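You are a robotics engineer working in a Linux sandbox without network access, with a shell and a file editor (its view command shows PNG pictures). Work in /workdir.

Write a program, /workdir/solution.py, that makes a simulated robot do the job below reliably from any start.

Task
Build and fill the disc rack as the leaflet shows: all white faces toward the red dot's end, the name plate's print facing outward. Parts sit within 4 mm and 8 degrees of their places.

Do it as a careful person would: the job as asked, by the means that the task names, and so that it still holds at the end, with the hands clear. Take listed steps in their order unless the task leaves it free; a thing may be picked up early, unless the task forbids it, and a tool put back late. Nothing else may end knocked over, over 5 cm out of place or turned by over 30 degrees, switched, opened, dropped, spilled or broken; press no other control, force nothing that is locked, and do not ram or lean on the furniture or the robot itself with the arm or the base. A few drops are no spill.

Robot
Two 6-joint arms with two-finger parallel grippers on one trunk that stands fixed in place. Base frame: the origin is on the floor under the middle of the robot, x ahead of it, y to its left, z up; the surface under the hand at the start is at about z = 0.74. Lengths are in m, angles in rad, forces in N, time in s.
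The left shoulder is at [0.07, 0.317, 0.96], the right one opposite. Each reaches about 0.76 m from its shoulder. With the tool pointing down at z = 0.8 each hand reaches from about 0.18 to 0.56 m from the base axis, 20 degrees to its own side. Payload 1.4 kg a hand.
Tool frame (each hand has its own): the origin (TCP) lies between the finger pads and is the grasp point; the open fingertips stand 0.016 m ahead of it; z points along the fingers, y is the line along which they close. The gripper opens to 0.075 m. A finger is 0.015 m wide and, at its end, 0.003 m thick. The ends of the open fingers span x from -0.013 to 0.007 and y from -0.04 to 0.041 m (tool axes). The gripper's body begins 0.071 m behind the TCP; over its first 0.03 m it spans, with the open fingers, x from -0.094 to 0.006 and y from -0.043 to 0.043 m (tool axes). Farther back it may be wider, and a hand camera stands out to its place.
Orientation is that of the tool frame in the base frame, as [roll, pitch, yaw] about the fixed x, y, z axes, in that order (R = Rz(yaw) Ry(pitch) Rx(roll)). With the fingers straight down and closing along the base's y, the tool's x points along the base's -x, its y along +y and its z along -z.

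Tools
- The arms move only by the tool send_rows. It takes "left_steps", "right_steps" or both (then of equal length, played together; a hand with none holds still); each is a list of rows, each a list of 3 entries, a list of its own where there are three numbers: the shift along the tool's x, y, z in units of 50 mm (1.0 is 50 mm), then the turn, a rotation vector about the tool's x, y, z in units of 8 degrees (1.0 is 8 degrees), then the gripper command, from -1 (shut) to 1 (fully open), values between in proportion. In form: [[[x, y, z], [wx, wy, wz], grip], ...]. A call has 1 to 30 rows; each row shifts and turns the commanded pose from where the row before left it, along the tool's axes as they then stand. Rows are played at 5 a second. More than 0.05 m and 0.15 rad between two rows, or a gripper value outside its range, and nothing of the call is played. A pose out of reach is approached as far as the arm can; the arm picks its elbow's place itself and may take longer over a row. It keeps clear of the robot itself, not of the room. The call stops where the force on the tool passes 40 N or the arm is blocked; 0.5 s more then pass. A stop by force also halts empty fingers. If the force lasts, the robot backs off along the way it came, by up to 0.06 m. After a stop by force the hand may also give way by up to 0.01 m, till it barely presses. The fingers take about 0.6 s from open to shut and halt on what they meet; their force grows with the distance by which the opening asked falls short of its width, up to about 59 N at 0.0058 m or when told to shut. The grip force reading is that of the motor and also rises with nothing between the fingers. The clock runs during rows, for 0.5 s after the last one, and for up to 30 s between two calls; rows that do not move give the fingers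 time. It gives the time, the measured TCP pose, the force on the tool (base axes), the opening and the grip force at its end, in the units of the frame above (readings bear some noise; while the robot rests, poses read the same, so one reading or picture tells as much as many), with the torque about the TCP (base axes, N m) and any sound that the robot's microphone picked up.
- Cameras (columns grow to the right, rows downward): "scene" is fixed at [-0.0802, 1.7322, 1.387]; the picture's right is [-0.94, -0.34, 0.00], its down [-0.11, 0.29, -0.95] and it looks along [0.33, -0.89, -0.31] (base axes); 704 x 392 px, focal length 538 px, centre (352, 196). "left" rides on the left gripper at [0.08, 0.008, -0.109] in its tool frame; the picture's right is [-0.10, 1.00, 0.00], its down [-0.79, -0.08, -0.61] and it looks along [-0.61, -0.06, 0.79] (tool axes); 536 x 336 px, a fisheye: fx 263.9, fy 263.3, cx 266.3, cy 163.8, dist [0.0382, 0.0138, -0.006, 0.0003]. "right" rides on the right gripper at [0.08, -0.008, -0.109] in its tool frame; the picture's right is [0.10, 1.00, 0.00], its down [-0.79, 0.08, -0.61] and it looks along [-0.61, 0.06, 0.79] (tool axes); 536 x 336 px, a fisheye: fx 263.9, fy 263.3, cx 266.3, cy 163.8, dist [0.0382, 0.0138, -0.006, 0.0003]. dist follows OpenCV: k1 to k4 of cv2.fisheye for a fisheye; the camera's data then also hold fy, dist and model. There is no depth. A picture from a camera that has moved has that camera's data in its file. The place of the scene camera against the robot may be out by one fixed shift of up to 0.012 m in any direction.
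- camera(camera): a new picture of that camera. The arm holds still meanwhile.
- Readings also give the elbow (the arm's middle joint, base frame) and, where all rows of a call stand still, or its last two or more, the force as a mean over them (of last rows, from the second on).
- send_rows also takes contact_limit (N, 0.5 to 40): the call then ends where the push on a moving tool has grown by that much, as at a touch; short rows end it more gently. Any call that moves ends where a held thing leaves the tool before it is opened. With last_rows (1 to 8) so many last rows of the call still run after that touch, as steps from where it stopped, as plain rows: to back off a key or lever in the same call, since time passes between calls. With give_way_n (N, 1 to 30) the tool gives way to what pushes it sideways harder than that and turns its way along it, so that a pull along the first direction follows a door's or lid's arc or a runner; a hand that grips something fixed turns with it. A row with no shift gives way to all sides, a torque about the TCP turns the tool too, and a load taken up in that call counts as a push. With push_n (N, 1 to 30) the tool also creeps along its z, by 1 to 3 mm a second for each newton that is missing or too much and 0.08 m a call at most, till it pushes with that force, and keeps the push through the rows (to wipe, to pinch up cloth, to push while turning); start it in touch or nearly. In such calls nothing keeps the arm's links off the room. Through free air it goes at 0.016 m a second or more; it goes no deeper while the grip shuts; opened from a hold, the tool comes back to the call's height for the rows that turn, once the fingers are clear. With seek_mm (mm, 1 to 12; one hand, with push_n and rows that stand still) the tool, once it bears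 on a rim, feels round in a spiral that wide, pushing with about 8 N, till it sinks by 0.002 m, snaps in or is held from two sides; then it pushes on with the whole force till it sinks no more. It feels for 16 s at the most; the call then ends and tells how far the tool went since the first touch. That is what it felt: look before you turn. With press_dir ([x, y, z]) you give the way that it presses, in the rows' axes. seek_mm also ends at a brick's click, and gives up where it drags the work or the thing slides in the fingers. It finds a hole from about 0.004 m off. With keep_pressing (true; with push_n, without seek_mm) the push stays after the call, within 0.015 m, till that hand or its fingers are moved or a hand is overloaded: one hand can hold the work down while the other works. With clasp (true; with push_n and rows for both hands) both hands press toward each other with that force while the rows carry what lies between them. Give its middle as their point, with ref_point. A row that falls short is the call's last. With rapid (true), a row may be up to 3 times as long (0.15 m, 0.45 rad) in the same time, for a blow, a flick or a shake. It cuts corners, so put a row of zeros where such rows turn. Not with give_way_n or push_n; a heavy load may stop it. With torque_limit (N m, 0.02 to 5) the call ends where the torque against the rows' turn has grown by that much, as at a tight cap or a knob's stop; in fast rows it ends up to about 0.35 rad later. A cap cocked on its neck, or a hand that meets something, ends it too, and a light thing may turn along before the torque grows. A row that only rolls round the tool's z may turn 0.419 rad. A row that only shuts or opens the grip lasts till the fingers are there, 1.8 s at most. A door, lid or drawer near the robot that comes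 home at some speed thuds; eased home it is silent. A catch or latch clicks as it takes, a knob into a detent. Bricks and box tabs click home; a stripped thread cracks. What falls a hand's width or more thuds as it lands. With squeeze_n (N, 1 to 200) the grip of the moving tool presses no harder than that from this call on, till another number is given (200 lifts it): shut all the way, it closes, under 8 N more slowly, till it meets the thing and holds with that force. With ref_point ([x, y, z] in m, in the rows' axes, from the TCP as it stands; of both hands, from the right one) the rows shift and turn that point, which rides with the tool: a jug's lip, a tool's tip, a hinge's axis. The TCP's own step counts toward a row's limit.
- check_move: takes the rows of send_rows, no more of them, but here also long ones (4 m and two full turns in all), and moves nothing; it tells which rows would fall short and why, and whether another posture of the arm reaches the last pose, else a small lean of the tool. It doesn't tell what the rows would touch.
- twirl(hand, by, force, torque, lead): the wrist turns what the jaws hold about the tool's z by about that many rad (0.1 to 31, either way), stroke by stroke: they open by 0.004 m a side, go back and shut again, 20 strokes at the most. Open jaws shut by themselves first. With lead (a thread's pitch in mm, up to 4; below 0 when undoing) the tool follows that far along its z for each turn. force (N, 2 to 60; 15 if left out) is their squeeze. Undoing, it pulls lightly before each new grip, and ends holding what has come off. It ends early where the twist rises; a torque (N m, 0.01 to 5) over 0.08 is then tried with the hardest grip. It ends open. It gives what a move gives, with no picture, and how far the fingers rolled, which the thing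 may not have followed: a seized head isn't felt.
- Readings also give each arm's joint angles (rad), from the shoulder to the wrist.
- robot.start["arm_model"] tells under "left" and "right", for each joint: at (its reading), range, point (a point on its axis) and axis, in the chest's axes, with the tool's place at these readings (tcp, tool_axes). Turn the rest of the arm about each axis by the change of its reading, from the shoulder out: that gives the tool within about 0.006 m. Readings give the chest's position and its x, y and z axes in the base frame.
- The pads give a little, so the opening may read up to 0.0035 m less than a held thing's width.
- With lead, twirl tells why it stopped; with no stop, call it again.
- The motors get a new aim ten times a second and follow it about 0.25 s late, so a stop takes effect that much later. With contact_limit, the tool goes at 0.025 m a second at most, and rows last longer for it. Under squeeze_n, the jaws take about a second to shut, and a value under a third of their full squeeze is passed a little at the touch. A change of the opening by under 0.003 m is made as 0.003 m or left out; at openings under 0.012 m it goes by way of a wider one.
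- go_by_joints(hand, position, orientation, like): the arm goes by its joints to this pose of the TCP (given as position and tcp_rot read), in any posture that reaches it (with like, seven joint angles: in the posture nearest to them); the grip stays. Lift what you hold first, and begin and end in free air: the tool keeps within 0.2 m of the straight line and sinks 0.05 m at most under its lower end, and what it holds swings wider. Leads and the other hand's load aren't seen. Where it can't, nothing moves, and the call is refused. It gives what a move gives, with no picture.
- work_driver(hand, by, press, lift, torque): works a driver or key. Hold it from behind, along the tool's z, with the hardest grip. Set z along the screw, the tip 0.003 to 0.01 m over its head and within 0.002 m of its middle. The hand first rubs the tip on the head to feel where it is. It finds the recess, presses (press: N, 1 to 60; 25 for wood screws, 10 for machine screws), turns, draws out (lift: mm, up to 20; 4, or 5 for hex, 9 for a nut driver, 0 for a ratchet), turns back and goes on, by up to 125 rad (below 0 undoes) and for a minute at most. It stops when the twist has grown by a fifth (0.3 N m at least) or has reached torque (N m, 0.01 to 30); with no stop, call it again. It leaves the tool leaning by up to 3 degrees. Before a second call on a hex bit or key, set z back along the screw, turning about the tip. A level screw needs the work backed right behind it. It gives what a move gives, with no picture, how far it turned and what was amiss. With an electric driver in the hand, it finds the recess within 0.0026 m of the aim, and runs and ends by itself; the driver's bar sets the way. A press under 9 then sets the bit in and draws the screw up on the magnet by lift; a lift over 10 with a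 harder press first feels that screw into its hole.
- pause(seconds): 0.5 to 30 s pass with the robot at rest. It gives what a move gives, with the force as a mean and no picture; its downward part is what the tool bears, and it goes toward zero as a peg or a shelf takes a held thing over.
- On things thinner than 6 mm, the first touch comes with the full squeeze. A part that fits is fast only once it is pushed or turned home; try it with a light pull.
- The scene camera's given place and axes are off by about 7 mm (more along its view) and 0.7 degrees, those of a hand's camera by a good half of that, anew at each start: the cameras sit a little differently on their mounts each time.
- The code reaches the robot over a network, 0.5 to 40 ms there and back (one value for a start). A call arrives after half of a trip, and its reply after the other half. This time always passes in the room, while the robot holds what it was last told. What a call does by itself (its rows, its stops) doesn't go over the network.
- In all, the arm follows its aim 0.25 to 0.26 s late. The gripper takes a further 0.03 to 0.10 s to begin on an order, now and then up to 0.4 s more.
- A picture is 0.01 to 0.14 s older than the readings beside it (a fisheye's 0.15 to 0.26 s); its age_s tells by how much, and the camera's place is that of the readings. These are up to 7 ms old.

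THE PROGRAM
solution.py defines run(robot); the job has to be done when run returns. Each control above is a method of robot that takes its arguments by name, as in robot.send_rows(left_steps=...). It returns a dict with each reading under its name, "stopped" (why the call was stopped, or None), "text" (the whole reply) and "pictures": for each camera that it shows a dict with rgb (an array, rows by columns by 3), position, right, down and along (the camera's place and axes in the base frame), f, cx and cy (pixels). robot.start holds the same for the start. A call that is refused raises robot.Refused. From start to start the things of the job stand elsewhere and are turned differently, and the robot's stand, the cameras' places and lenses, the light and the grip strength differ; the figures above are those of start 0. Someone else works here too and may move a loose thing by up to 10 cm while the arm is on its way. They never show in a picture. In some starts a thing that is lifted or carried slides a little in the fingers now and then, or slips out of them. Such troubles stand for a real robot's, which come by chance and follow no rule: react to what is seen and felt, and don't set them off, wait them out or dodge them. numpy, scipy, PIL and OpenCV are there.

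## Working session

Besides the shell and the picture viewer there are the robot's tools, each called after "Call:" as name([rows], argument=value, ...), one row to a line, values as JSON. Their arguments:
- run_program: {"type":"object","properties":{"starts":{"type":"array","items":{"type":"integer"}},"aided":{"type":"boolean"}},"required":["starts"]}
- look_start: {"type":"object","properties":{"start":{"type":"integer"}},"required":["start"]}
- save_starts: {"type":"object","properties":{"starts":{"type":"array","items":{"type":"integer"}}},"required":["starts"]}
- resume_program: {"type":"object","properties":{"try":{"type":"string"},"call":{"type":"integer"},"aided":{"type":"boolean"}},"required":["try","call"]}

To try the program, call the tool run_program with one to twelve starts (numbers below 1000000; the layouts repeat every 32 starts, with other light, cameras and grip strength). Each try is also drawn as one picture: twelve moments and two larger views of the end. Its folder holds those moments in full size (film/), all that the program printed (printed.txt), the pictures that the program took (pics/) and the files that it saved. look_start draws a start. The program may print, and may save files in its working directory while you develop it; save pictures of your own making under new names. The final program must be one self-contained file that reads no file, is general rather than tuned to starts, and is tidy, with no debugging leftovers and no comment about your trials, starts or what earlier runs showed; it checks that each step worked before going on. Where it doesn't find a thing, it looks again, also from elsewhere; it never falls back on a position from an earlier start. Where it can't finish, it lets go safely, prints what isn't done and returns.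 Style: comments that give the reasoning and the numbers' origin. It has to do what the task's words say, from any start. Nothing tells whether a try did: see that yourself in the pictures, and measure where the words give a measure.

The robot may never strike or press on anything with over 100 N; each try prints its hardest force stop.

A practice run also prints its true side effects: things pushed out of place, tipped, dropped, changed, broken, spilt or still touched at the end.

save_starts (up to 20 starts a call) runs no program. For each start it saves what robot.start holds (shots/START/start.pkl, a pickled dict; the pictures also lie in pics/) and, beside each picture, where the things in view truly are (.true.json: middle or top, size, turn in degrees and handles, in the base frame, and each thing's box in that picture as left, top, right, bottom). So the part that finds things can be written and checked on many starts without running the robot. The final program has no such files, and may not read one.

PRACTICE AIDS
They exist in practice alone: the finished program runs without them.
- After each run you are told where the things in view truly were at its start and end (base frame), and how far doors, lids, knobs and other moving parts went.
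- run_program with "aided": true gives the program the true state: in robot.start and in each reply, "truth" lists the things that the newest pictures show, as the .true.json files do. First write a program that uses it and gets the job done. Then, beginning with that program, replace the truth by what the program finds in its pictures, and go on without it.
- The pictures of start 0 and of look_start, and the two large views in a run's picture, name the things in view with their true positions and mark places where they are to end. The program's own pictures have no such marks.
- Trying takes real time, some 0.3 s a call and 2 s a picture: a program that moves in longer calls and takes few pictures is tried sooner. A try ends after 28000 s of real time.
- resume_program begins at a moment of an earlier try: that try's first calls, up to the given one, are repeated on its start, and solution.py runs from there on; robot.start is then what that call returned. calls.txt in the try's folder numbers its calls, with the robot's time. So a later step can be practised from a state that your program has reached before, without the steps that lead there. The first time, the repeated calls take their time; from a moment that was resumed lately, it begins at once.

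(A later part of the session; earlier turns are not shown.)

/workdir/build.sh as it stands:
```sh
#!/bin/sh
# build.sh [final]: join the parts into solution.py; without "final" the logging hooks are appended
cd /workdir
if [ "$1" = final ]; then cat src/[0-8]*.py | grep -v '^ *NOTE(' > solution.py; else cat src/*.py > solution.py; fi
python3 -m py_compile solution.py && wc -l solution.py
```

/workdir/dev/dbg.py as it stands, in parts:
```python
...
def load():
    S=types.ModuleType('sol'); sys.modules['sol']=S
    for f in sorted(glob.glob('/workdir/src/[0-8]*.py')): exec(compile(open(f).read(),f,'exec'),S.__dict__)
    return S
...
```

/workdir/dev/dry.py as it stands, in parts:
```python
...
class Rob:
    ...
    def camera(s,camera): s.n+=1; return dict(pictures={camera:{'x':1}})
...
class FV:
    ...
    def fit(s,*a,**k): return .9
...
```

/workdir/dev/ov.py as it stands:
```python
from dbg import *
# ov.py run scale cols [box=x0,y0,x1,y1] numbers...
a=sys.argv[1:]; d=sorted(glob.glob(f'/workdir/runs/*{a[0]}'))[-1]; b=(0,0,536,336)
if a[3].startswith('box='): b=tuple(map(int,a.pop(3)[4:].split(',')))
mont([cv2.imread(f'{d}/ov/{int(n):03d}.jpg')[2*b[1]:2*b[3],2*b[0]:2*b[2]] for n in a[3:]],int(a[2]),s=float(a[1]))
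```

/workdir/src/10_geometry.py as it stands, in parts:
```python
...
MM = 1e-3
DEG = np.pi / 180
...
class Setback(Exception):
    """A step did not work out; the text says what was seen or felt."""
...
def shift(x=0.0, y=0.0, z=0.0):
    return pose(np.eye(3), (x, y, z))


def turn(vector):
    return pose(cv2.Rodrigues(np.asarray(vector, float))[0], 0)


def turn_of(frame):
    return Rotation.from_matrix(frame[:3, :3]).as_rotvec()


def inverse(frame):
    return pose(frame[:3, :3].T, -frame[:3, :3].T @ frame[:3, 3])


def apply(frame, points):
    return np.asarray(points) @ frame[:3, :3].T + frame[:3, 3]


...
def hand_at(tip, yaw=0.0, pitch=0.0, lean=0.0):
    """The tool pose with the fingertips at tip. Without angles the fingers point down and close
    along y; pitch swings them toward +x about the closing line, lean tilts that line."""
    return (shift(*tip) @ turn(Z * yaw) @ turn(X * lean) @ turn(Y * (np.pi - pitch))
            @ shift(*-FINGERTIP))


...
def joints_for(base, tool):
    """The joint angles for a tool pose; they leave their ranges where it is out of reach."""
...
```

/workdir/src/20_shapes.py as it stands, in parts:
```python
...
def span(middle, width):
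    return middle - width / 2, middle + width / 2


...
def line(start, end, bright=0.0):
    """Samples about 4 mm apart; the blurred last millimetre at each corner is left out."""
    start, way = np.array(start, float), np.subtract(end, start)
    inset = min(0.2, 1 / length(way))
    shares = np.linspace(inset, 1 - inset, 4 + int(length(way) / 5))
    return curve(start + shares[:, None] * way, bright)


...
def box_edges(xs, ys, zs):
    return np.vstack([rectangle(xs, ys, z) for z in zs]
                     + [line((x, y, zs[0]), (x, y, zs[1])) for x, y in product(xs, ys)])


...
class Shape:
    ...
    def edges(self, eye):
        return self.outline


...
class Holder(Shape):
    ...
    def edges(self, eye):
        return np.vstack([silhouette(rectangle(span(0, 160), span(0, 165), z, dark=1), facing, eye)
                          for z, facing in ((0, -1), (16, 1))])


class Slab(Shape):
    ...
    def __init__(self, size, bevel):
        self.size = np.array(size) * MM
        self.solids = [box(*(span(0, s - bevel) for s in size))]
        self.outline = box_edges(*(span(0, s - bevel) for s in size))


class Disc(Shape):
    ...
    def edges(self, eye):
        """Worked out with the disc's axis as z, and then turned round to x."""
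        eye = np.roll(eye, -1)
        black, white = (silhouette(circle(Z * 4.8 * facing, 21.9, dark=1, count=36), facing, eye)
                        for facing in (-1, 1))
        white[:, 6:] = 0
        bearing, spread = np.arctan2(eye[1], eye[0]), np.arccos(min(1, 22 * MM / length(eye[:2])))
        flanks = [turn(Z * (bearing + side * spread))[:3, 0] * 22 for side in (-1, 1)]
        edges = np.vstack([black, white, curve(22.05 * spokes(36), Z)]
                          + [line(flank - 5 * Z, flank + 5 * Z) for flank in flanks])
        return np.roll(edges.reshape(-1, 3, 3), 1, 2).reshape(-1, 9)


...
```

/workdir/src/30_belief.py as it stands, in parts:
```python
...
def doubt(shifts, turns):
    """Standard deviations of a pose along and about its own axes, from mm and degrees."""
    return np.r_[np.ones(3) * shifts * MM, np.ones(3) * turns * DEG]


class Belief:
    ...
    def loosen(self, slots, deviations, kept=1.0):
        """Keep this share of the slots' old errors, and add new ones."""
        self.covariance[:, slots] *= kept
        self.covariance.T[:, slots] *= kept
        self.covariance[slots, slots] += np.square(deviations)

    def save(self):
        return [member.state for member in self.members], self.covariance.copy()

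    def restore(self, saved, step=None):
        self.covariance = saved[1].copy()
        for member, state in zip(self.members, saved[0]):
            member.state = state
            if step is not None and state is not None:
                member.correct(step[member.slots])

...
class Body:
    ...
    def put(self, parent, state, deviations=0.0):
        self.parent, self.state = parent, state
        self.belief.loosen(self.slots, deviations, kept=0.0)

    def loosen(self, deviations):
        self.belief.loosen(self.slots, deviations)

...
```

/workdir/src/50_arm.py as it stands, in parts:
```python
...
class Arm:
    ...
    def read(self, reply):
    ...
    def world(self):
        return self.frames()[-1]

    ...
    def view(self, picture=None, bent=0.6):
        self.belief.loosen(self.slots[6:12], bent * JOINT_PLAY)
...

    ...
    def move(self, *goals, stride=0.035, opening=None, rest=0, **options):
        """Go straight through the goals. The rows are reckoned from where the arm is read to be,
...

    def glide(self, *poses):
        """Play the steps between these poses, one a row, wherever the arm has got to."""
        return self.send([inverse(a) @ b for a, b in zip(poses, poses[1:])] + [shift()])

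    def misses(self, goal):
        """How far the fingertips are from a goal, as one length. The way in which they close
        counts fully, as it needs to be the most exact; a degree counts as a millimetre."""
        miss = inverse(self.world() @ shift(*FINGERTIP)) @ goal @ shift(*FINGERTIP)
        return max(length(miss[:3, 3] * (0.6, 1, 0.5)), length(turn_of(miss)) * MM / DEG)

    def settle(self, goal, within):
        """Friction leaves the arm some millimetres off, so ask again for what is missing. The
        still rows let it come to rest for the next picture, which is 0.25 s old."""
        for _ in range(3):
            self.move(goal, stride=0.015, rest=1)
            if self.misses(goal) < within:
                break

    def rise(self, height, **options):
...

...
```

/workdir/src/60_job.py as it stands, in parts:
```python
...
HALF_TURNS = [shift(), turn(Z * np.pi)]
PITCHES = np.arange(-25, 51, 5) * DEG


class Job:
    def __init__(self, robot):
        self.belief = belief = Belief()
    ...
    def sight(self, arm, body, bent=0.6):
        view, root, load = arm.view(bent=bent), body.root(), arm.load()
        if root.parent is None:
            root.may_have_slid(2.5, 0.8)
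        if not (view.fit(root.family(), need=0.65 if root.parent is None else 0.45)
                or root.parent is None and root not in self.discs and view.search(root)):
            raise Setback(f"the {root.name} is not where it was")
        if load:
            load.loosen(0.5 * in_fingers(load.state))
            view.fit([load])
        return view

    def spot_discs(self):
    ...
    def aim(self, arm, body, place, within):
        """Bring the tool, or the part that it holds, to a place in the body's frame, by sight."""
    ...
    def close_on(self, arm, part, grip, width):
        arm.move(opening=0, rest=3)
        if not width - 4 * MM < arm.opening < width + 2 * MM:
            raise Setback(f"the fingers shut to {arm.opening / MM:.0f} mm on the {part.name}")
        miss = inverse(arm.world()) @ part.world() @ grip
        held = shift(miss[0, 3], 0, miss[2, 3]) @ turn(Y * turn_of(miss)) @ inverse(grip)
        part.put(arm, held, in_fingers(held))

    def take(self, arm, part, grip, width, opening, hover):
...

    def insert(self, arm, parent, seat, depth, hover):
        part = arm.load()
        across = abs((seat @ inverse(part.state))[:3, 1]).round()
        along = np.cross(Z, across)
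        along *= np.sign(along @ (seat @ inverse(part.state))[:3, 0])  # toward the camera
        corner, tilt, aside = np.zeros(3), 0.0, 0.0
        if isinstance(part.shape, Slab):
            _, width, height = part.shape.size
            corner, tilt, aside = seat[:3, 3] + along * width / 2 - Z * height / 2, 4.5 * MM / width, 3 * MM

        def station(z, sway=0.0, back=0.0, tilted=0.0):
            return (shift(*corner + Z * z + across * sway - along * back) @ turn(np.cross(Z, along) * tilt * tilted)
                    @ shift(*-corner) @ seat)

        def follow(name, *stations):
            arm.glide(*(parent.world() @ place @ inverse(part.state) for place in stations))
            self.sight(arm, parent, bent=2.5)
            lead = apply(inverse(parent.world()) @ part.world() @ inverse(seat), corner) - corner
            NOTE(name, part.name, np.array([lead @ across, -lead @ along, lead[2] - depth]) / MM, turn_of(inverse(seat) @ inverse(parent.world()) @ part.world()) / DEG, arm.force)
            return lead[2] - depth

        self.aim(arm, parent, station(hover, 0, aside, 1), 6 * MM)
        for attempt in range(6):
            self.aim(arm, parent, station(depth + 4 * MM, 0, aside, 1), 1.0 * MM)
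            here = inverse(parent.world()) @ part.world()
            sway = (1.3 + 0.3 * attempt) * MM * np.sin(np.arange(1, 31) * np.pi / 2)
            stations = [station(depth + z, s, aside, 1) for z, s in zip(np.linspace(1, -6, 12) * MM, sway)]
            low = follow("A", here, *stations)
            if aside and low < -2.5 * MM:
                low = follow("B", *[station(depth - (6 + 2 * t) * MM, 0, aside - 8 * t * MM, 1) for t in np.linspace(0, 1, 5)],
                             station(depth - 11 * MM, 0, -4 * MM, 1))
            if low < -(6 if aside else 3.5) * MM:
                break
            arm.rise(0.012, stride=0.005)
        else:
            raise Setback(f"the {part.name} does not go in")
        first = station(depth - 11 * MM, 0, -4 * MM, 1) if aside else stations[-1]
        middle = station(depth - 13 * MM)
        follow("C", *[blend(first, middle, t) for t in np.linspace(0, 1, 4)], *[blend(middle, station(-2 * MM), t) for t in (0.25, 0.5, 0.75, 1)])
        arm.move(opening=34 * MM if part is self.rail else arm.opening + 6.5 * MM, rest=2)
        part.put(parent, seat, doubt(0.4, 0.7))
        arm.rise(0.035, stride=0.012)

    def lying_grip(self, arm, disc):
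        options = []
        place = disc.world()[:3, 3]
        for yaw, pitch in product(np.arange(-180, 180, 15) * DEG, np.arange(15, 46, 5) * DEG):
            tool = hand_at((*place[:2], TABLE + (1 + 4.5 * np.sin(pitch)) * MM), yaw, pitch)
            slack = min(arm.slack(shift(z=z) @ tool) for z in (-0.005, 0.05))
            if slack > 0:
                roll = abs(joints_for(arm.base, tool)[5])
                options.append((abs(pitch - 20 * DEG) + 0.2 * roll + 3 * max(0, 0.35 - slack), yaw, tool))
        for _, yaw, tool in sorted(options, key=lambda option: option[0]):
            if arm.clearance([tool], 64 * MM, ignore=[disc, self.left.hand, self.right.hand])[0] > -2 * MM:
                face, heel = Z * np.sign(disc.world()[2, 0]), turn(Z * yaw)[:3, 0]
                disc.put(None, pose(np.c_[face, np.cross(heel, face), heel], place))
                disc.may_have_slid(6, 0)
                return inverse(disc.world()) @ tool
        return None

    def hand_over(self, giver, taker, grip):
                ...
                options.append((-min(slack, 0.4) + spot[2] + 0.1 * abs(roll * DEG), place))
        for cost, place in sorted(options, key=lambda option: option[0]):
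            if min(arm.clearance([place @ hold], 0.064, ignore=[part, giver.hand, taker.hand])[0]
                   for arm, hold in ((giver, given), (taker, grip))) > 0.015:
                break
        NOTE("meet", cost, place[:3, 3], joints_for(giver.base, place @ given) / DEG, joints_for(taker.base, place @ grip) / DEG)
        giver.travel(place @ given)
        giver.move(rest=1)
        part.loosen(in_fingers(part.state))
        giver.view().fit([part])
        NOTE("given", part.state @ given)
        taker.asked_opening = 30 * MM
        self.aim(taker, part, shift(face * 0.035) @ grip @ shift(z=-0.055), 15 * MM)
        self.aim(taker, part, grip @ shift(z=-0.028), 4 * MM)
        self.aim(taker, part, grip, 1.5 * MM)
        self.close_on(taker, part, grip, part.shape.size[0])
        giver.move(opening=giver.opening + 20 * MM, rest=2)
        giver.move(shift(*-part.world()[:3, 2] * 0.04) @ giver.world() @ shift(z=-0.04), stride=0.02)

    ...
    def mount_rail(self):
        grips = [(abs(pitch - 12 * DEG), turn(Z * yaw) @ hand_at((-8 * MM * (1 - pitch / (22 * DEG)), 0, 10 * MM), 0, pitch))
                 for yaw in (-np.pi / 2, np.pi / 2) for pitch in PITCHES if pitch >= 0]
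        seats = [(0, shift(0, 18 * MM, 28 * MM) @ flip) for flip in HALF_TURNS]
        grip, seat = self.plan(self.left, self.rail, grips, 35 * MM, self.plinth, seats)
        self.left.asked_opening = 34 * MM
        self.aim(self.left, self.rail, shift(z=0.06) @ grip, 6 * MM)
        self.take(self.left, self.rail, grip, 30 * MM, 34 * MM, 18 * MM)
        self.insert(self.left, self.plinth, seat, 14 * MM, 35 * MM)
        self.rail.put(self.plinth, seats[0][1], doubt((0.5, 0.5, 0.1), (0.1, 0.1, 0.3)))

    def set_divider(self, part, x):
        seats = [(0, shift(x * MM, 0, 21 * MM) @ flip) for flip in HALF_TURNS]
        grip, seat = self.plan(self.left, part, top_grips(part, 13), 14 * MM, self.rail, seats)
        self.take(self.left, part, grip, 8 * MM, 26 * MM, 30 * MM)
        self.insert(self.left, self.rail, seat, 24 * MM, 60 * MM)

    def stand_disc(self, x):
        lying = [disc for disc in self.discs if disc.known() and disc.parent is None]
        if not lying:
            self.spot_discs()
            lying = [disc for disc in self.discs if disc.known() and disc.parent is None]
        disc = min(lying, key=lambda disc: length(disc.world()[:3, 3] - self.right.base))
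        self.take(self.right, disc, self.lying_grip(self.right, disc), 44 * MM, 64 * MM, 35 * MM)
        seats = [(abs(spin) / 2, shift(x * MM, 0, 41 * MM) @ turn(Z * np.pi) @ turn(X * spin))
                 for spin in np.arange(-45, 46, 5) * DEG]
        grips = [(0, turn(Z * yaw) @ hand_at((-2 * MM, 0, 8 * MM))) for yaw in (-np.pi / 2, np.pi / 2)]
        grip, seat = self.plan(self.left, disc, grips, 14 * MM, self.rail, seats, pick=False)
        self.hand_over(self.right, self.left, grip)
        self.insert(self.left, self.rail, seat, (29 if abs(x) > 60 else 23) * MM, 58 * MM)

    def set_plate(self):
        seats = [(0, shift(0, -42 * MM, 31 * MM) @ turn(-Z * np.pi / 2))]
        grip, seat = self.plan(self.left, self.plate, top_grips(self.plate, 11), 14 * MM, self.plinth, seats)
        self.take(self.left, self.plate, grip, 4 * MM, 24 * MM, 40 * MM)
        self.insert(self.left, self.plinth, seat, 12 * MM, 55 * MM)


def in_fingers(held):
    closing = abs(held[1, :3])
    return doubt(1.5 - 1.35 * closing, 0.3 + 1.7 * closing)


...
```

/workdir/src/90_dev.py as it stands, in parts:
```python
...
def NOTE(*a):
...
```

```bash
cd /workdir && cat > exp/f3.py <<'EOF'
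import sys; sys.path.insert(0,'dev')
from dbg import *
S=load(); from sol import *
L=pickle.load(open('runs/014_start1/fric.pkl','rb')); base=np.array([.06,.3,.96])
np.set_printoptions(precision=2,linewidth=200,sign=' ',floatmode='fixed')
c=np.array([apply(l[0],Z*.04) for l in L])*1e3; r=np.array([apply(l[3],Z*.04) for l in L])*1e3
n=np.array([l[1] for l in L])[1:]; rest=np.array([l[2] for l in L])[1:]; F=np.array([l[4] for l in L])[:-1]
e=r-c; dc=np.diff(c,axis=0); dr=np.diff(r,axis=0)
print('err mean',e.mean(0),'sd',e.std(0),'step noise',(dr-dc).std(0))
for nm,m in dict(n1=n==1,n4=n==4,r0=rest==0,r2=rest==2,nolat=(abs(dc[:,:2]).sum(1)==0)&(dc[:,2]<0),down4=dc[:,2]<-3,down1=abs(dc[:,2]+1)<.1,lev=(abs(dc[:,2])<.1)&(abs(dc[:,0])>0),up=dc[:,2]>1).items(): print(nm,m.sum(),(dr-dc)[m].mean(0),(dr-dc)[m].std(0),'e',e[1:][m].mean(0),e[1:][m].std(0))
A=np.c_[dc,e[:-1],np.tanh(dc/.7),np.ones(len(dc))]
W=np.linalg.lstsq(A,e[1:],rcond=None)[0]; print(W.T,(e[1:]-A@W).std(0))
for i in range(20,60): print(n[i],rest[i],dc[i].round(1),dr[i].round(1),e[i+1].round(1),(joints_for(base,L[i+1][3])-joints_for(base,L[i+1][0]))/DEG)
EOF
python3 exp/f3.py
```

```text
err mean [ 0.81 -0.91  0.04] sd [ 1.41  0.51  1.35] step noise [ 0.98  0.44  1.37]
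n1 160 [-0.03 -0.05  0.00] [ 0.85  0.42  1.41] e [ 0.83 -0.91  0.04] [ 1.36  0.53  1.46]
n4 170 [ 0.05  0.05  0.00] [ 1.08  0.45  1.33] e [ 0.81 -0.91  0.02] [ 1.46  0.48  1.22]
r0 159 [-0.04  0.05  0.06] [ 1.01  0.43  1.28] e [ 0.87 -0.88  0.23] [ 1.46  0.48  1.26]
r2 171 [ 0.05 -0.04 -0.05] [ 0.94  0.44  1.44] e [ 0.77 -0.94 -0.15] [ 1.37  0.52  1.39]
nolat 66 [-0.20  0.07  0.60] [ 0.73  0.34  0.74] e [ 0.73 -0.87  0.55] [ 1.37  0.46  1.10]
down4 62 [-0.68  0.07  0.93] [ 0.84  0.44  1.12] e [ 0.41 -0.97  0.76] [ 1.19  0.47  1.14]
down1 103 [-0.15  0.06  0.36] [ 0.60  0.44  0.89] e [ 0.70 -0.86  0.17] [ 1.37  0.46  1.14]
lev 32 [-0.04 -0.02 -0.13] [ 0.85  0.43  0.84] e [ 1.08 -0.87 -0.05] [ 1.55  0.62  1.17]
up 57 [ 1.38 -0.18 -1.91] [ 0.77  0.47  1.15] e [ 1.74 -1.06 -1.21] [ 1.39  0.49  1.24]
[[ 0.24 -0.14  0.17  0.80 -0.06  0.05 -0.10  0.13 -0.10  0.07]
 [-0.09 -0.20 -0.00 -0.00  0.66  0.01  0.06 -0.02 -0.11 -0.36]
 [ 0.17  0.00 -0.18  0.16  0.02  0.56  0.62 -0.22 -0.11 -0.16]] [ 0.66  0.35  0.68]
4 0 [-0.20  0.30  8.00] [ 0.80  0.10  5.10] [ 0.20 -1.30 -2.40] [-0.16  0.07  0.42 -0.55 -0.02 -0.02]
4 2 [-0.50 -1.30 -2.00] [-0.90 -0.30 -0.90] [-0.20 -0.20 -1.30] [-0.05  0.20 -0.05  0.02 -0.02  0.10]
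4 2 [ 0.70  1.60 -4.00] [ 0.40  1.50 -1.40] [-0.50 -0.30  1.30] [-0.05 -0.10 -0.14  0.29 -0.03 -0.02]
4 2 [-0.30  1.90  0.00] [-1.10  1.10 -2.00] [-1.20 -1.00 -0.70] [-0.15  0.10 -0.01  0.20 -0.05 -0.22]
4 0 [ 0.30  1.20 -1.00] [ 0.80  1.10  0.30] [-0.70 -1.20  0.60] [-0.16 -0.02 -0.10  0.24 -0.03 -0.23]
4 2 [-1.60 -1.70  8.00] [-0.80 -0.90  5.70] [ 0.10 -0.40 -1.70] [-0.05  0.16  0.11 -0.22  0.02 -0.01]
4 0 [ 0.50 -0.10 -1.00] [ 0.00 -0.30 -0.10] [-0.40 -0.60 -0.80] [-0.10  0.01  0.15 -0.11 -0.02  0.05]
1 2 [-1.50 -0.90 -2.00] [-2.20 -0.50 -2.50] [-1.00 -0.30 -1.20] [-0.05  0.37 -0.34  0.44  0.01  0.10]
1 2 [ 0.00  0.00  0.00] [ 0.00  0.00  0.00] [-1.00 -0.30 -1.20] [-0.05  0.37 -0.34  0.44  0.01  0.10]
1 2 [ 0.00  0.00  0.00] [-0.10  0.00  0.10] [-1.10 -0.30 -1.10] [-0.05  0.34 -0.32  0.44  0.01  0.10]
4 2 [ 1.10 -1.20 -1.00] [ 0.70 -1.70 -0.70] [-1.50 -0.80 -0.80] [-0.15 -0.06  0.28  0.01 -0.01  0.23]
1 2 [ 0.00  0.00 -1.00] [ 0.70 -0.20 -0.40] [-0.80 -1.00 -0.20] [-0.13  0.05 -0.04  0.17  0.06  0.19]
4 2 [-0.90 -1.70 -1.00] [-1.00 -1.30 -1.70] [-0.90 -0.60 -0.90] [-0.11  0.18 -0.10  0.21  0.00  0.32]
1 0 [-0.50 -0.50 -1.00] [-0.80 -0.50 -1.40] [-1.10 -0.50 -1.30] [-0.11  0.27 -0.16  0.29 -0.03  0.21]
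4 0 [ 1.60 -0.00 -4.00] [ 1.20  0.10 -1.40] [-1.50 -0.40  1.30] [-0.10 -0.06 -0.20  0.55 -0.01  0.22]
4 2 [ 0.00  0.00  8.00] [ 2.90 -0.20  5.80] [ 1.40 -0.60 -1.00] [-0.06  0.17 -0.06 -0.28  0.03  0.25]
1 2 [ 0.00  0.00 -4.00] [-1.40 -0.10 -2.50] [ 0.00 -0.70  0.50] [-0.07  0.08 -0.26  0.24  0.08  0.24]
1 0 [-0.40 -2.30  0.00] [-0.90 -2.10 -0.60] [-0.40 -0.50 -0.10] [-0.06  0.13 -0.20  0.25  0.07  0.26]
1 2 [ 0.50 -0.10 -1.00] [ 0.20 -0.20 -0.40] [-0.80 -0.60  0.50] [-0.08  0.02 -0.16  0.32  0.09  0.36]
1 2 [-0.60 -0.00  8.00] [ 1.00 -0.20  5.20] [ 0.80 -0.80 -2.30] [-0.07  0.37 -0.09 -0.21  0.10  0.36]
1 0 [ 0.90  1.70 -1.00] [-0.60  1.70 -0.70] [-0.60 -0.70 -2.00] [-0.07  0.14  0.22 -0.17  0.12  0.19]
4 0 [ 0.00  0.00 -1.00] [ 0.00  0.20 -0.20] [-0.60 -0.60 -1.20] [-0.07  0.11  0.08 -0.02  0.03  0.08]
4 0 [ 0.00  0.00 -1.00] [ 0.00  0.00  0.00] [-0.60 -0.60 -0.20] [-0.07  0.08 -0.10  0.19  0.03  0.08]
1 2 [ 0.00  0.00  0.00] [ 0.10  0.00  0.00] [-0.50 -0.60 -0.20] [-0.07  0.11 -0.14  0.21  0.03  0.08]
4 2 [ 0.50  0.20 -4.00] [ 1.20  0.10 -1.60] [ 0.20 -0.70  2.20] [-0.07  0.08 -0.64  0.62  0.07  0.19]
4 0 [-1.80  1.20 -1.00] [-1.90  1.50 -3.10] [ 0.00 -0.40  0.10] [-0.02  0.31 -0.55  0.47  0.07  0.02]
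1 2 [-0.20 -1.30  8.00] [ 0.10 -1.70  5.10] [ 0.40 -0.80 -2.80] [-0.10  0.43 -0.08 -0.17  0.03  0.11]
4 2 [-0.20  0.30 -2.00] [-1.70  0.80 -1.20] [-1.10 -0.30 -2.00] [-0.03  0.38 -0.19  0.27  0.08  0.12]
1 2 [ 0.00  0.00 -1.00] [ 0.00  0.00  0.10] [-1.10 -0.30 -0.90] [-0.03  0.35 -0.39  0.50  0.08  0.12]
4 2 [ 1.30 -0.10 -1.00] [ 1.70 -0.30  0.10] [-0.70 -0.50  0.20] [-0.10  0.06 -0.15  0.26 -0.04  0.05]
1 0 [-1.00  0.00 -2.00] [-0.50 -0.50 -2.30] [-0.10 -1.00 -0.10] [-0.16  0.36 -0.58  0.51 -0.05  0.05]
4 2 [-0.80 -0.70 -4.00] [-1.50 -0.20 -3.40] [-0.80 -0.40  0.50] [-0.04  0.24 -0.52  0.63  0.10  0.17]
4 0 [ 1.00 -0.60  8.00] [ 3.50 -0.80  7.00] [ 1.70 -0.70 -0.60] [-0.06  0.26 -0.29 -0.14  0.04  0.25]
1 0 [ 0.00  0.00  0.00] [ 0.00  0.00  0.10] [ 1.70 -0.70 -0.50] [-0.06  0.25 -0.31 -0.12  0.04  0.25]
1 2 [ 1.20 -0.40 -4.00] [ 0.10  0.20 -1.50] [ 0.70 -0.10  2.00] [-0.01  0.04 -0.53  0.44  0.04  0.31]
1 0 [ 0.30 -0.00  0.00] [-0.10  0.00 -0.10] [ 0.30 -0.10  1.90] [-0.01 -0.05 -0.35  0.35  0.04  0.30]
1 0 [ 3.70 -0.10 -1.00] [ 4.20 -0.70 -1.90] [ 0.80 -0.70  1.00] [-0.08 -0.02 -0.19  0.05  0.04  0.23]
1 0 [ 0.00  0.00 -2.00] [ 0.10  0.00 -1.60] [ 0.90 -0.70  1.40] [-0.08  0.14 -0.56  0.37  0.03  0.24]
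1 0 [ 0.00  0.00  8.00] [ 0.70  0.10  5.50] [ 1.60 -0.60 -1.10] [-0.06  0.39 -0.41 -0.04  0.03  0.26]
1 2 [-0.70  0.60 -4.00] [-2.20  0.00 -3.30] [ 0.20 -1.10 -0.40] [-0.16  0.38 -0.56  0.40 -0.02  0.16]
```

```bash
cd /workdir && cat > dev/held.py <<'EOF'
from dbg import *
S=load(); from sol import *
d=sorted(glob.glob(f'/workdir/runs/*{sys.argv[1]}'))[-1]
for f in sorted(glob.glob(d+'/ov/*.pkl'))[int(sys.argv[2])-1:int(sys.argv[3])]:
    arm,p=pickle.load(open(f,'rb')); l=arm.load()
    if l:
        T=l.state; print(f[-7:-4],l.name,(T[:3,3]/MM).round(1),(T[:2,2]/DEG).round(1),'cam',(arm.camera.state[:3,3]/MM).round(1))
EOF
python3 dev/held.py 013_start16 46 64; python3 dev/held.py 013_start1 20 36; python3 dev/ov.py 013_start16 1.8 4 box=215,40,320,190 49 54 56 60
```

```text
048 divider 3 [ 2.1  0.  23.8] [-4.9  0. ] cam [  80.8    8.7 -107.7]
049 divider 3 [-2.2 -0.1 19.8] [-6.6 -0. ] cam [  80.7    8.7 -107.7]
050 divider 3 [-2.  -0.  19.9] [-7.6 -0.4] cam [  80.7    8.7 -107.7]
051 divider 3 [-1.   0.  20.2] [-9.7 -0.5] cam [  80.7    8.7 -107.7]
052 divider 3 [-1.5 -0.  20.5] [-8.6 -0.7] cam [  80.7    8.7 -107.7]
053 divider 3 [-1.7  0.  20.2] [-8.8 -0.8] cam [  80.7    8.7 -107.7]
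054 divider 3 [-1.1  0.  20. ] [-8.1 -0.7] cam [  80.7    8.7 -107.7]
055 divider 3 [-1.4  0.1 19.7] [-8.2 -0.7] cam [  80.7    8.7 -107.7]
056 divider 3 [-0.5  0.  19.8] [-9.9 -0.7] cam [  80.7    8.7 -107.7]
057 divider 3 [-0.6  0.  19.8] [-10.   -0.7] cam [  80.7    8.7 -107.7]
058 divider 3 [-0.9  0.  19.7] [-9.9 -0.6] cam [  80.7    8.7 -107.7]
059 divider 3 [-1.   0.1 19.5] [-9.2 -0.7] cam [  80.7    8.7 -107.7]
060 divider 3 [-1.4 -0.  19.9] [-8.6 -0.5] cam [  80.7    8.7 -107.7]
061 divider 3 [-1.3  0.  20. ] [-8.1 -0.5] cam [  80.7    8.7 -107.7]
062 divider 3 [-1.9 -0.  20. ] [-8.2 -0.5] cam [  80.7    8.7 -107.7]
063 divider 3 [-1.7  0.1 19.9] [-8.1 -0.5] cam [  80.7    8.7 -107.7]
064 divider 3 [-1.7  0.1 19.6] [-7.6 -0.5] cam [  80.7    8.7 -107.7]
022 divider 1 [ 3.4  0.  24.7] [-5.4  0. ] cam [  82.2    6.1 -108.4]
023 divider 1 [ 2.7  0.3 23.8] [-4.4 -0.1] cam [  82.2    6.1 -108.4]
024 divider 1 [ 2.7  0.3 23.6] [-4.2 -0. ] cam [  82.2    6.1 -108.4]
025 divider 1 [ 2.4  0.3 23.4] [-3.3  0.2] cam [  82.2    6.1 -108.4]
026 divider 1 [ 2.   0.3 23.7] [-3.1  0.3] cam [  82.2    6.1 -108.4]
029 divider 2 [ 2.7  0.  23.7] [-4.5  0. ] cam [  82.2    6.1 -108.4]
030 divider 2 [ 3.1  0.3 23.5] [-4.3  0.3] cam [  82.2    6.  -108.4]
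031 divider 2 [ 3.2  0.3 23.2] [-4.1  0.3] cam [  82.2    6.  -108.4]
032 divider 2 [ 3.4  0.3 22.9] [-4.1  0.4] cam [  82.2    6.  -108.4]
033 divider 2 [ 3.6  0.4 22.4] [-4.1  0.3] cam [  82.2    6.  -108.4]
034 divider 2 [ 3.4  0.3 22.6] [-3.7  0.5] cam [  82.2    6.  -108.4]
035 divider 2 [ 3.4  0.2 22.8] [-4.   0.7] cam [  82.2    6.  -108.4]
036 divider 2 [ 3.6  0.3 22.5] [-4.   0.5] cam [  82.2    6.  -108.4]
```

View /workdir/v/m.png

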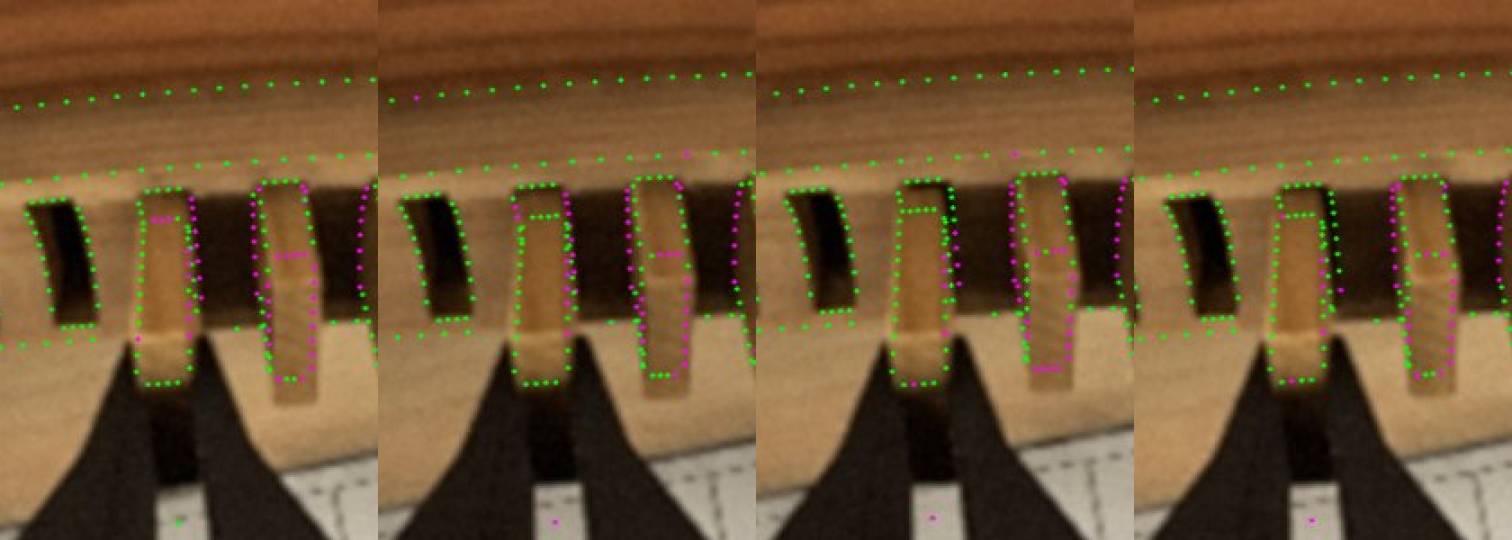

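```bash
cd /workdir && python3 - <<'EOF'
p='/workdir/src/60_job.py'; s=open(p).read()
a=s.index("    def insert(self"); b=s.index("    def lying_grip")
new='''    def insert(self, arm, parent, seat, depth, hover):
        part = arm.load()
        across = abs((seat @ inverse(part.state))[:3, 1]).round()
        along = np.cross(Z, across)
        along *= np.sign(along @ (seat @ inverse(part.state))[:3, 0])  # toward the camera
        corner, tilt, way_in = np.zeros(3), 0.0, STRAIGHT_IN
        if isinstance(part.shape, Slab):
            _, width, height = part.shape.size
            corner, tilt, way_in = seat[:3, 3] + along * width / 2 - Z * height / 2, 6.5 * MM / width, CORNER_FIRST

        def station(height_mm, wallward_mm=0.0, tilted=0.0):
            return (shift(*corner + Z * depth + (Z * height_mm + along * wallward_mm) * MM)
                    @ turn(np.cross(Z, along) * tilt * tilted) @ shift(*-corner) @ seat)

        def sunk(name):
            self.sight(arm, parent, bent=2.5)
            lead = apply(inverse(parent.world()) @ part.world() @ inverse(seat), corner) - corner
            NOTE(name, part.name, np.array([lead @ across, -lead @ along, lead[2] - depth]) / MM, turn_of(inverse(seat) @ inverse(parent.world()) @ part.world()) / DEG, arm.force, (part.state - part.gripped)[:3, 3] / MM)
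            return depth - lead[2]

        self.aim(arm, parent, shift(z=hover) @ station(*way_in[0]), 6 * MM)
        for attempt in range(14):
            stray = 0.12 * MM * attempt * (np.cos(2.4 * attempt) * across + np.sin(2.4 * attempt) * (Z if tilt else along))
            self.aim(arm, parent, shift(*stray + 2 * MM * Z) @ station(*way_in[0]), 1.3 * MM)
            arm.move(*(parent.world() @ shift(*stray) @ station(*row) @ inverse(part.state) for row in way_in), rest=1)
            if sunk("A") > 3.5 * MM:
                break
            arm.rise(0.014)
        else:
            raise Setback(f"the {part.name} does not go in")
        arm.move(parent.world() @ seat @ inverse(part.state), stride=0.004, rest=1)
        sunk("C")
        arm.move(opening=34 * MM if part is self.rail else arm.opening + 6.5 * MM, rest=2)
        part.put(parent, seat, doubt(0.4, 0.7))
        arm.rise(0.035, stride=0.012)

'''
s=s[:a]+new+s[b:]
s=s.replace('''PITCHES = np.arange(-25, 51, 5) * DEG
''','''PITCHES = np.arange(-25, 51, 5) * DEG
STRAIGHT_IN = [(2,), (1,), (0,), (-1.5,), (-3,), (-5,), (-7,)]
CORNER_FIRST = [(1, -3, 1), (-0.5, -3, 1), (-2, -3, 1), (-4, -3, 1), (-4.3, 0, 1), (-4.3, 3, 1), (-4.3, 5, 1),
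                (-4.5, 5, 0.8), (-5, 5, 0.6), (-6, 5, 0.4), (-7, 4, 0.2), (-8, 2, 0), (-8, 0, 0)]
''')
s=s.replace('''            load.loosen(0.5 * in_fingers(load.state))
            view.fit([load])
        return view
''','''            self.check_grip(view, load)
        return view

    def check_grip(self, view, part):
        before = self.belief.save()
        part.put(part.parent, part.gripped, in_fingers(part.gripped, 0.5))
        firm, as_gripped = view.fit([part], need=0.1), self.belief.save()
        self.belief.restore(before)
        part.put(part.parent, part.gripped, in_fingers(part.gripped, 3))
        if firm < 0.75 and view.fit([part], need=firm + 0.18):
            NOTE("SLID", part.name, inverse(part.gripped) @ part.state)
            part.gripped = part.state
        else:
            self.belief.restore(as_gripped)
''')
s=s.replace('''        part.put(arm, held, in_fingers(held))
''','''        part.gripped = held
        part.put(arm, held, in_fingers(held, 0.5))
''')
s=s.replace('''def in_fingers(held):
    closing = abs(held[1, :3])
    return doubt(1.5 - 1.35 * closing, 0.3 + 1.7 * closing)''','''def in_fingers(held, slip_mm):
    closing = abs(held[1, :3]).round()
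    return doubt(np.where(closing, 0.2, slip_mm), np.where(closing, 1.5 * slip_mm, 0.4))''')
s=s.replace('''        part.loosen(in_fingers(part.state))
        giver.view().fit([part])
''','''        self.check_grip(giver.view(), part)
''')
s=s.replace("self.insert(self.left, self.plinth, seat, 14 * MM, 35 * MM)","self.insert(self.left, self.plinth, seat, 14 * MM, 20 * MM)")
s=s.replace("shift(x * MM, 0, 21 * MM) @ flip","shift(x * MM, 0, 27 * MM) @ flip").replace("seat, 24 * MM, 60 * MM)","seat, 18 * MM, 36 * MM)")
s=s.replace("(29 if abs(x) > 60 else 23) * MM, 58 * MM)","29 * MM, 27 * MM)").replace("seat, 12 * MM, 55 * MM)","seat, 12 * MM, 30 * MM)")
s=s.replace("hand_at((-2 * MM, 0, 8 * MM))","hand_at((-2 * MM, 0, 9 * MM))")
open(p,'w').write(s)
p='/workdir/src/50_arm.py'; s=open(p).read()
a=s.index("    def glide("); b=s.index("    def misses"); s=s[:a]+s[b:]
s=s.replace("        for _ in range(3):\n            self.move(goal, stride=0.015","        for _ in range(2):\n            self.move(goal, stride=0.015")
open(p,'w').write(s)
p='/workdir/src/20_shapes.py'; s=open(p).read()
s=s.replace('''        self.outline = box_edges(*(span(0, s - bevel) for s in size))
''','''        edges = box_edges(*(span(0, s - bevel) for s in size))
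        self.outline = np.repeat(edges, np.where(edges[:, 3], round(24 / size[0]), 1), axis=0)
''')
s=s.replace("+ [line(flank - 5 * Z, flank + 5 * Z) for flank in flanks])","+ [line(flank - 5 * Z, flank + 5 * Z) for flank in flanks] * 2)")
open(p,'w').write(s)
EOF
./build.sh && python3 dev/dry.py 1 16 3
cat > dev/lg.sh <<'EOF'
#!/bin/bash
# lg.sh run pattern width
for d in /workdir/runs/$1*; do echo "== $(basename $d)"; grep -E "$2" $d/log.txt | sed 's/  */ /g; s/\[ /[/g' | cut -c1-${3:-130}; done
EOF
chmod +x dev/lg.sh
```

```text
1183 solution.py
1 295s 87 pictures, cpu 2 
16 301s 87 pictures, cpu 2 
3 303s 87 pictures, cpu 3 
```

Call:
run_program(starts=[1,16,3])

```text
start 1: the program ran to its end; ended at 377 s after 333 calls; force stops 0; side effects: none; picture: runs/015_start1/film.png
truly, at the start (base frame, m): rack plinth middle [0.491, 0.236, 0.761], turned -102.0 degrees; rack rail middle [0.28, 0.29, 0.764], turned -37.0 degrees; divider middle [0.4, 0.546, 0.767], turned -79.0 degrees; divider middle [0.407, 0.511, 0.767], turned -79.0 degrees; divider middle [0.414, 0.475, 0.767], turned -79.0 degrees; divider middle [0.421, 0.44, 0.767], turned -79.0 degrees; divider middle [0.465, 0.559, 0.767], turned -79.0 degrees; divider middle [0.472, 0.523, 0.767], turned -79.0 degrees; divider middle [0.479, 0.488, 0.767], turned -79.0 degrees; name plate middle [0.528, 0.516, 0.761], turned -79.0 degrees; show disc middle [0.257, -0.067, 0.745], turned -118.0 degrees; show disc middle [0.245, 0.012, 0.745], turned -105.0 degrees; show disc middle [0.597, -0.099, 0.745], turned 31.0 degrees; show disc middle [0.398, 0.021, 0.745], turned -97.0 degrees; show disc middle [0.498, -0.046, 0.745], turned -79.0 degrees; show disc middle [0.491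, -0.188, 0.745], turned -24.0 degrees
truly, at the end (base frame, m): rack plinth middle [0.491, 0.236, 0.761], turned -102.0 degrees; rack rail middle [0.508, 0.232, 0.792], turned -102.0 degrees; divider middle [0.511, 0.251, 0.795], turned -102.0 degrees; divider middle [0.507, 0.232, 0.795], turned -102.0 degrees; divider middle [0.503, 0.213, 0.795], turned -102.0 degrees; divider middle [0.499, 0.194, 0.795], turned -102.0 degrees; divider middle [0.495, 0.175, 0.795], turned -102.0 degrees; name plate middle [0.528, 0.516, 0.761], turned -79.0 degrees; show disc middle [0.257, -0.067, 0.745], turned -118.0 degrees; show disc middle [0.522, 0.299, 0.809], turned -12.0 degrees; show disc middle [0.597, -0.099, 0.745], turned 31.0 degrees; show disc middle [0.398, 0.021, 0.745], turned -97.0 degrees; show disc middle [0.498, -0.046, 0.745], turned -79.0 degrees; show disc middle [0.513, 0.261, 0.809], turned -12.0 degrees; show disc middle [0.546, 0.036, 0.745], turned -106.0 degrees; show disc middle [0.518, 0.28, 0.809], turned -12.0 degrees
<run_path>.Setback: the holder is not where it was
robot 377s, real 442s, cpu 33s, 109 pictures

start 16: the program ran to its end; ended at 386 s after 325 calls; force stops 0; side effects: none; picture: runs/015_start16/film.png
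truly, at the start (base frame, m): rack plinth middle [0.493, 0.187, 0.761], turned -104.0 degrees; rack rail middle [0.295, 0.197, 0.764], turned 118.0 degrees; divider middle [0.323, 0.502, 0.767], turned -79.0 degrees; divider middle [0.33, 0.467, 0.767], turned -79.0 degrees; divider middle [0.337, 0.432, 0.767], turned -79.0 degrees; divider middle [0.343, 0.396, 0.767], turned -79.0 degrees; divider middle [0.388, 0.515, 0.767], turned -79.0 degrees; divider middle [0.395, 0.479, 0.767], turned -79.0 degrees; divider middle [0.401, 0.444, 0.767], turned -79.0 degrees; name plate middle [0.451, 0.472, 0.761], turned -79.0 degrees; show disc middle [0.465, -0.233, 0.745], turned -78.0 degrees; show disc middle [0.391, -0.113, 0.745], turned -84.0 degrees; show disc middle [0.299, -0.212, 0.745], turned 0.0 degrees; show disc middle [0.491, -0.012, 0.745], turned -106.0 degrees; show disc middle [0.536, -0.125, 0.745], turned -89.0 degrees; show disc middle [0.275, 0.005, 0.745], turned -35.0 degrees
truly, at the end (base frame, m): rack plinth middle [0.493, 0.187, 0.761], turned -104.0 degrees; rack rail middle [0.51, 0.183, 0.792], turned 76.0 degrees; divider middle [0.514, 0.202, 0.795], turned -104.0 degrees; divider middle [0.509, 0.183, 0.795], turned -104.0 degrees; divider middle [0.505, 0.164, 0.795], turned -104.0 degrees; divider middle [0.5, 0.146, 0.795], turned -104.0 degrees; divider middle [0.495, 0.127, 0.795], turned -104.0 degrees; name plate middle [0.452, 0.198, 0.774], turned -104.0 degrees; show disc middle [0.521, 0.23, 0.809], turned -14.0 degrees; show disc middle [0.391, -0.113, 0.745], turned -84.0 degrees; show disc middle [0.299, -0.212, 0.745], turned 0.0 degrees; show disc middle [0.491, -0.012, 0.745], turned -106.0 degrees; show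 disc middle [0.536, -0.125, 0.745], turned -89.0 degrees; show disc middle [0.526, 0.25, 0.809], turned -14.0 degrees; show disc middle [0.575, -0.037, 0.745], turned -68.0 degrees; show disc middle [0.516, 0.212, 0.809], turned 166.0 degrees
robot 386s, real 432s, cpu 30s, 106 pictures

start 3: the program ran to its end; ended at 403 s after 341 calls; force stops 0; side effects: none; picture: runs/015_start3/film.png
truly, at the start (base frame, m): rack plinth middle [0.566, 0.237, 0.761], turned -101.0 degrees; rack rail middle [0.346, 0.27, 0.764], turned -66.0 degrees; divider middle [0.357, 0.556, 0.767], turned -96.0 degrees; divider middle [0.353, 0.52, 0.767], turned -96.0 degrees; divider middle [0.349, 0.485, 0.767], turned -96.0 degrees; divider middle [0.345, 0.449, 0.767], turned -96.0 degrees; divider middle [0.422, 0.549, 0.767], turned -96.0 degrees; divider middle [0.418, 0.513, 0.767], turned -96.0 degrees; divider middle [0.414, 0.477, 0.767], turned -96.0 degrees; name plate middle [0.47, 0.489, 0.761], turned -96.0 degrees; show disc middle [0.289, 0.062, 0.745], turned 155.0 degrees; show disc middle [0.392, 0.073, 0.745], turned -84.0 degrees; show disc middle [0.284, -0.109, 0.745], turned 81.0 degrees; show disc middle [0.467, 0.02, 0.745], turned -92.0 degrees; show disc middle [0.494, -0.053, 0.745], turned -110.0 degrees; show disc middle [0.391, -0.235, 0.745], turned -93.0 degrees
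truly, at the end (base frame, m): rack plinth middle [0.566, 0.237, 0.761], turned -101.0 degrees; rack rail middle [0.583, 0.234, 0.792], turned -101.0 degrees; divider middle [0.594, 0.291, 0.795], turned -101.0 degrees; divider middle [0.59, 0.272, 0.795], turned -100.0 degrees; divider middle [0.587, 0.253, 0.795], turned -100.0 degrees; divider middle [0.583, 0.234, 0.795], turned -101.0 degrees; divider middle [0.58, 0.215, 0.795], turned -100.0 degrees; divider middle [0.576, 0.195, 0.795], turned -101.0 degrees; divider middle [0.572, 0.176, 0.795], turned -100.0 degrees; name plate middle [0.525, 0.245, 0.774], turned -101.0 degrees; show disc middle [0.596, 0.301, 0.809], turned 169.0 degrees; show disc middle [0.588, 0.262, 0.809], turned 169.0 degrees; show disc middle [0.284, -0.109, 0.745], turned 81.0 degrees; show disc middle [0.467, 0.02, 0.745], turned -92.0 degrees; show disc middle [0.593, 0.281, 0.809], turned 170.0 degrees; show disc middle [0.391, -0.235, 0.745], turned -93.0 degrees
robot 403s, real 468s, cpu 31s, 109 pictures
```

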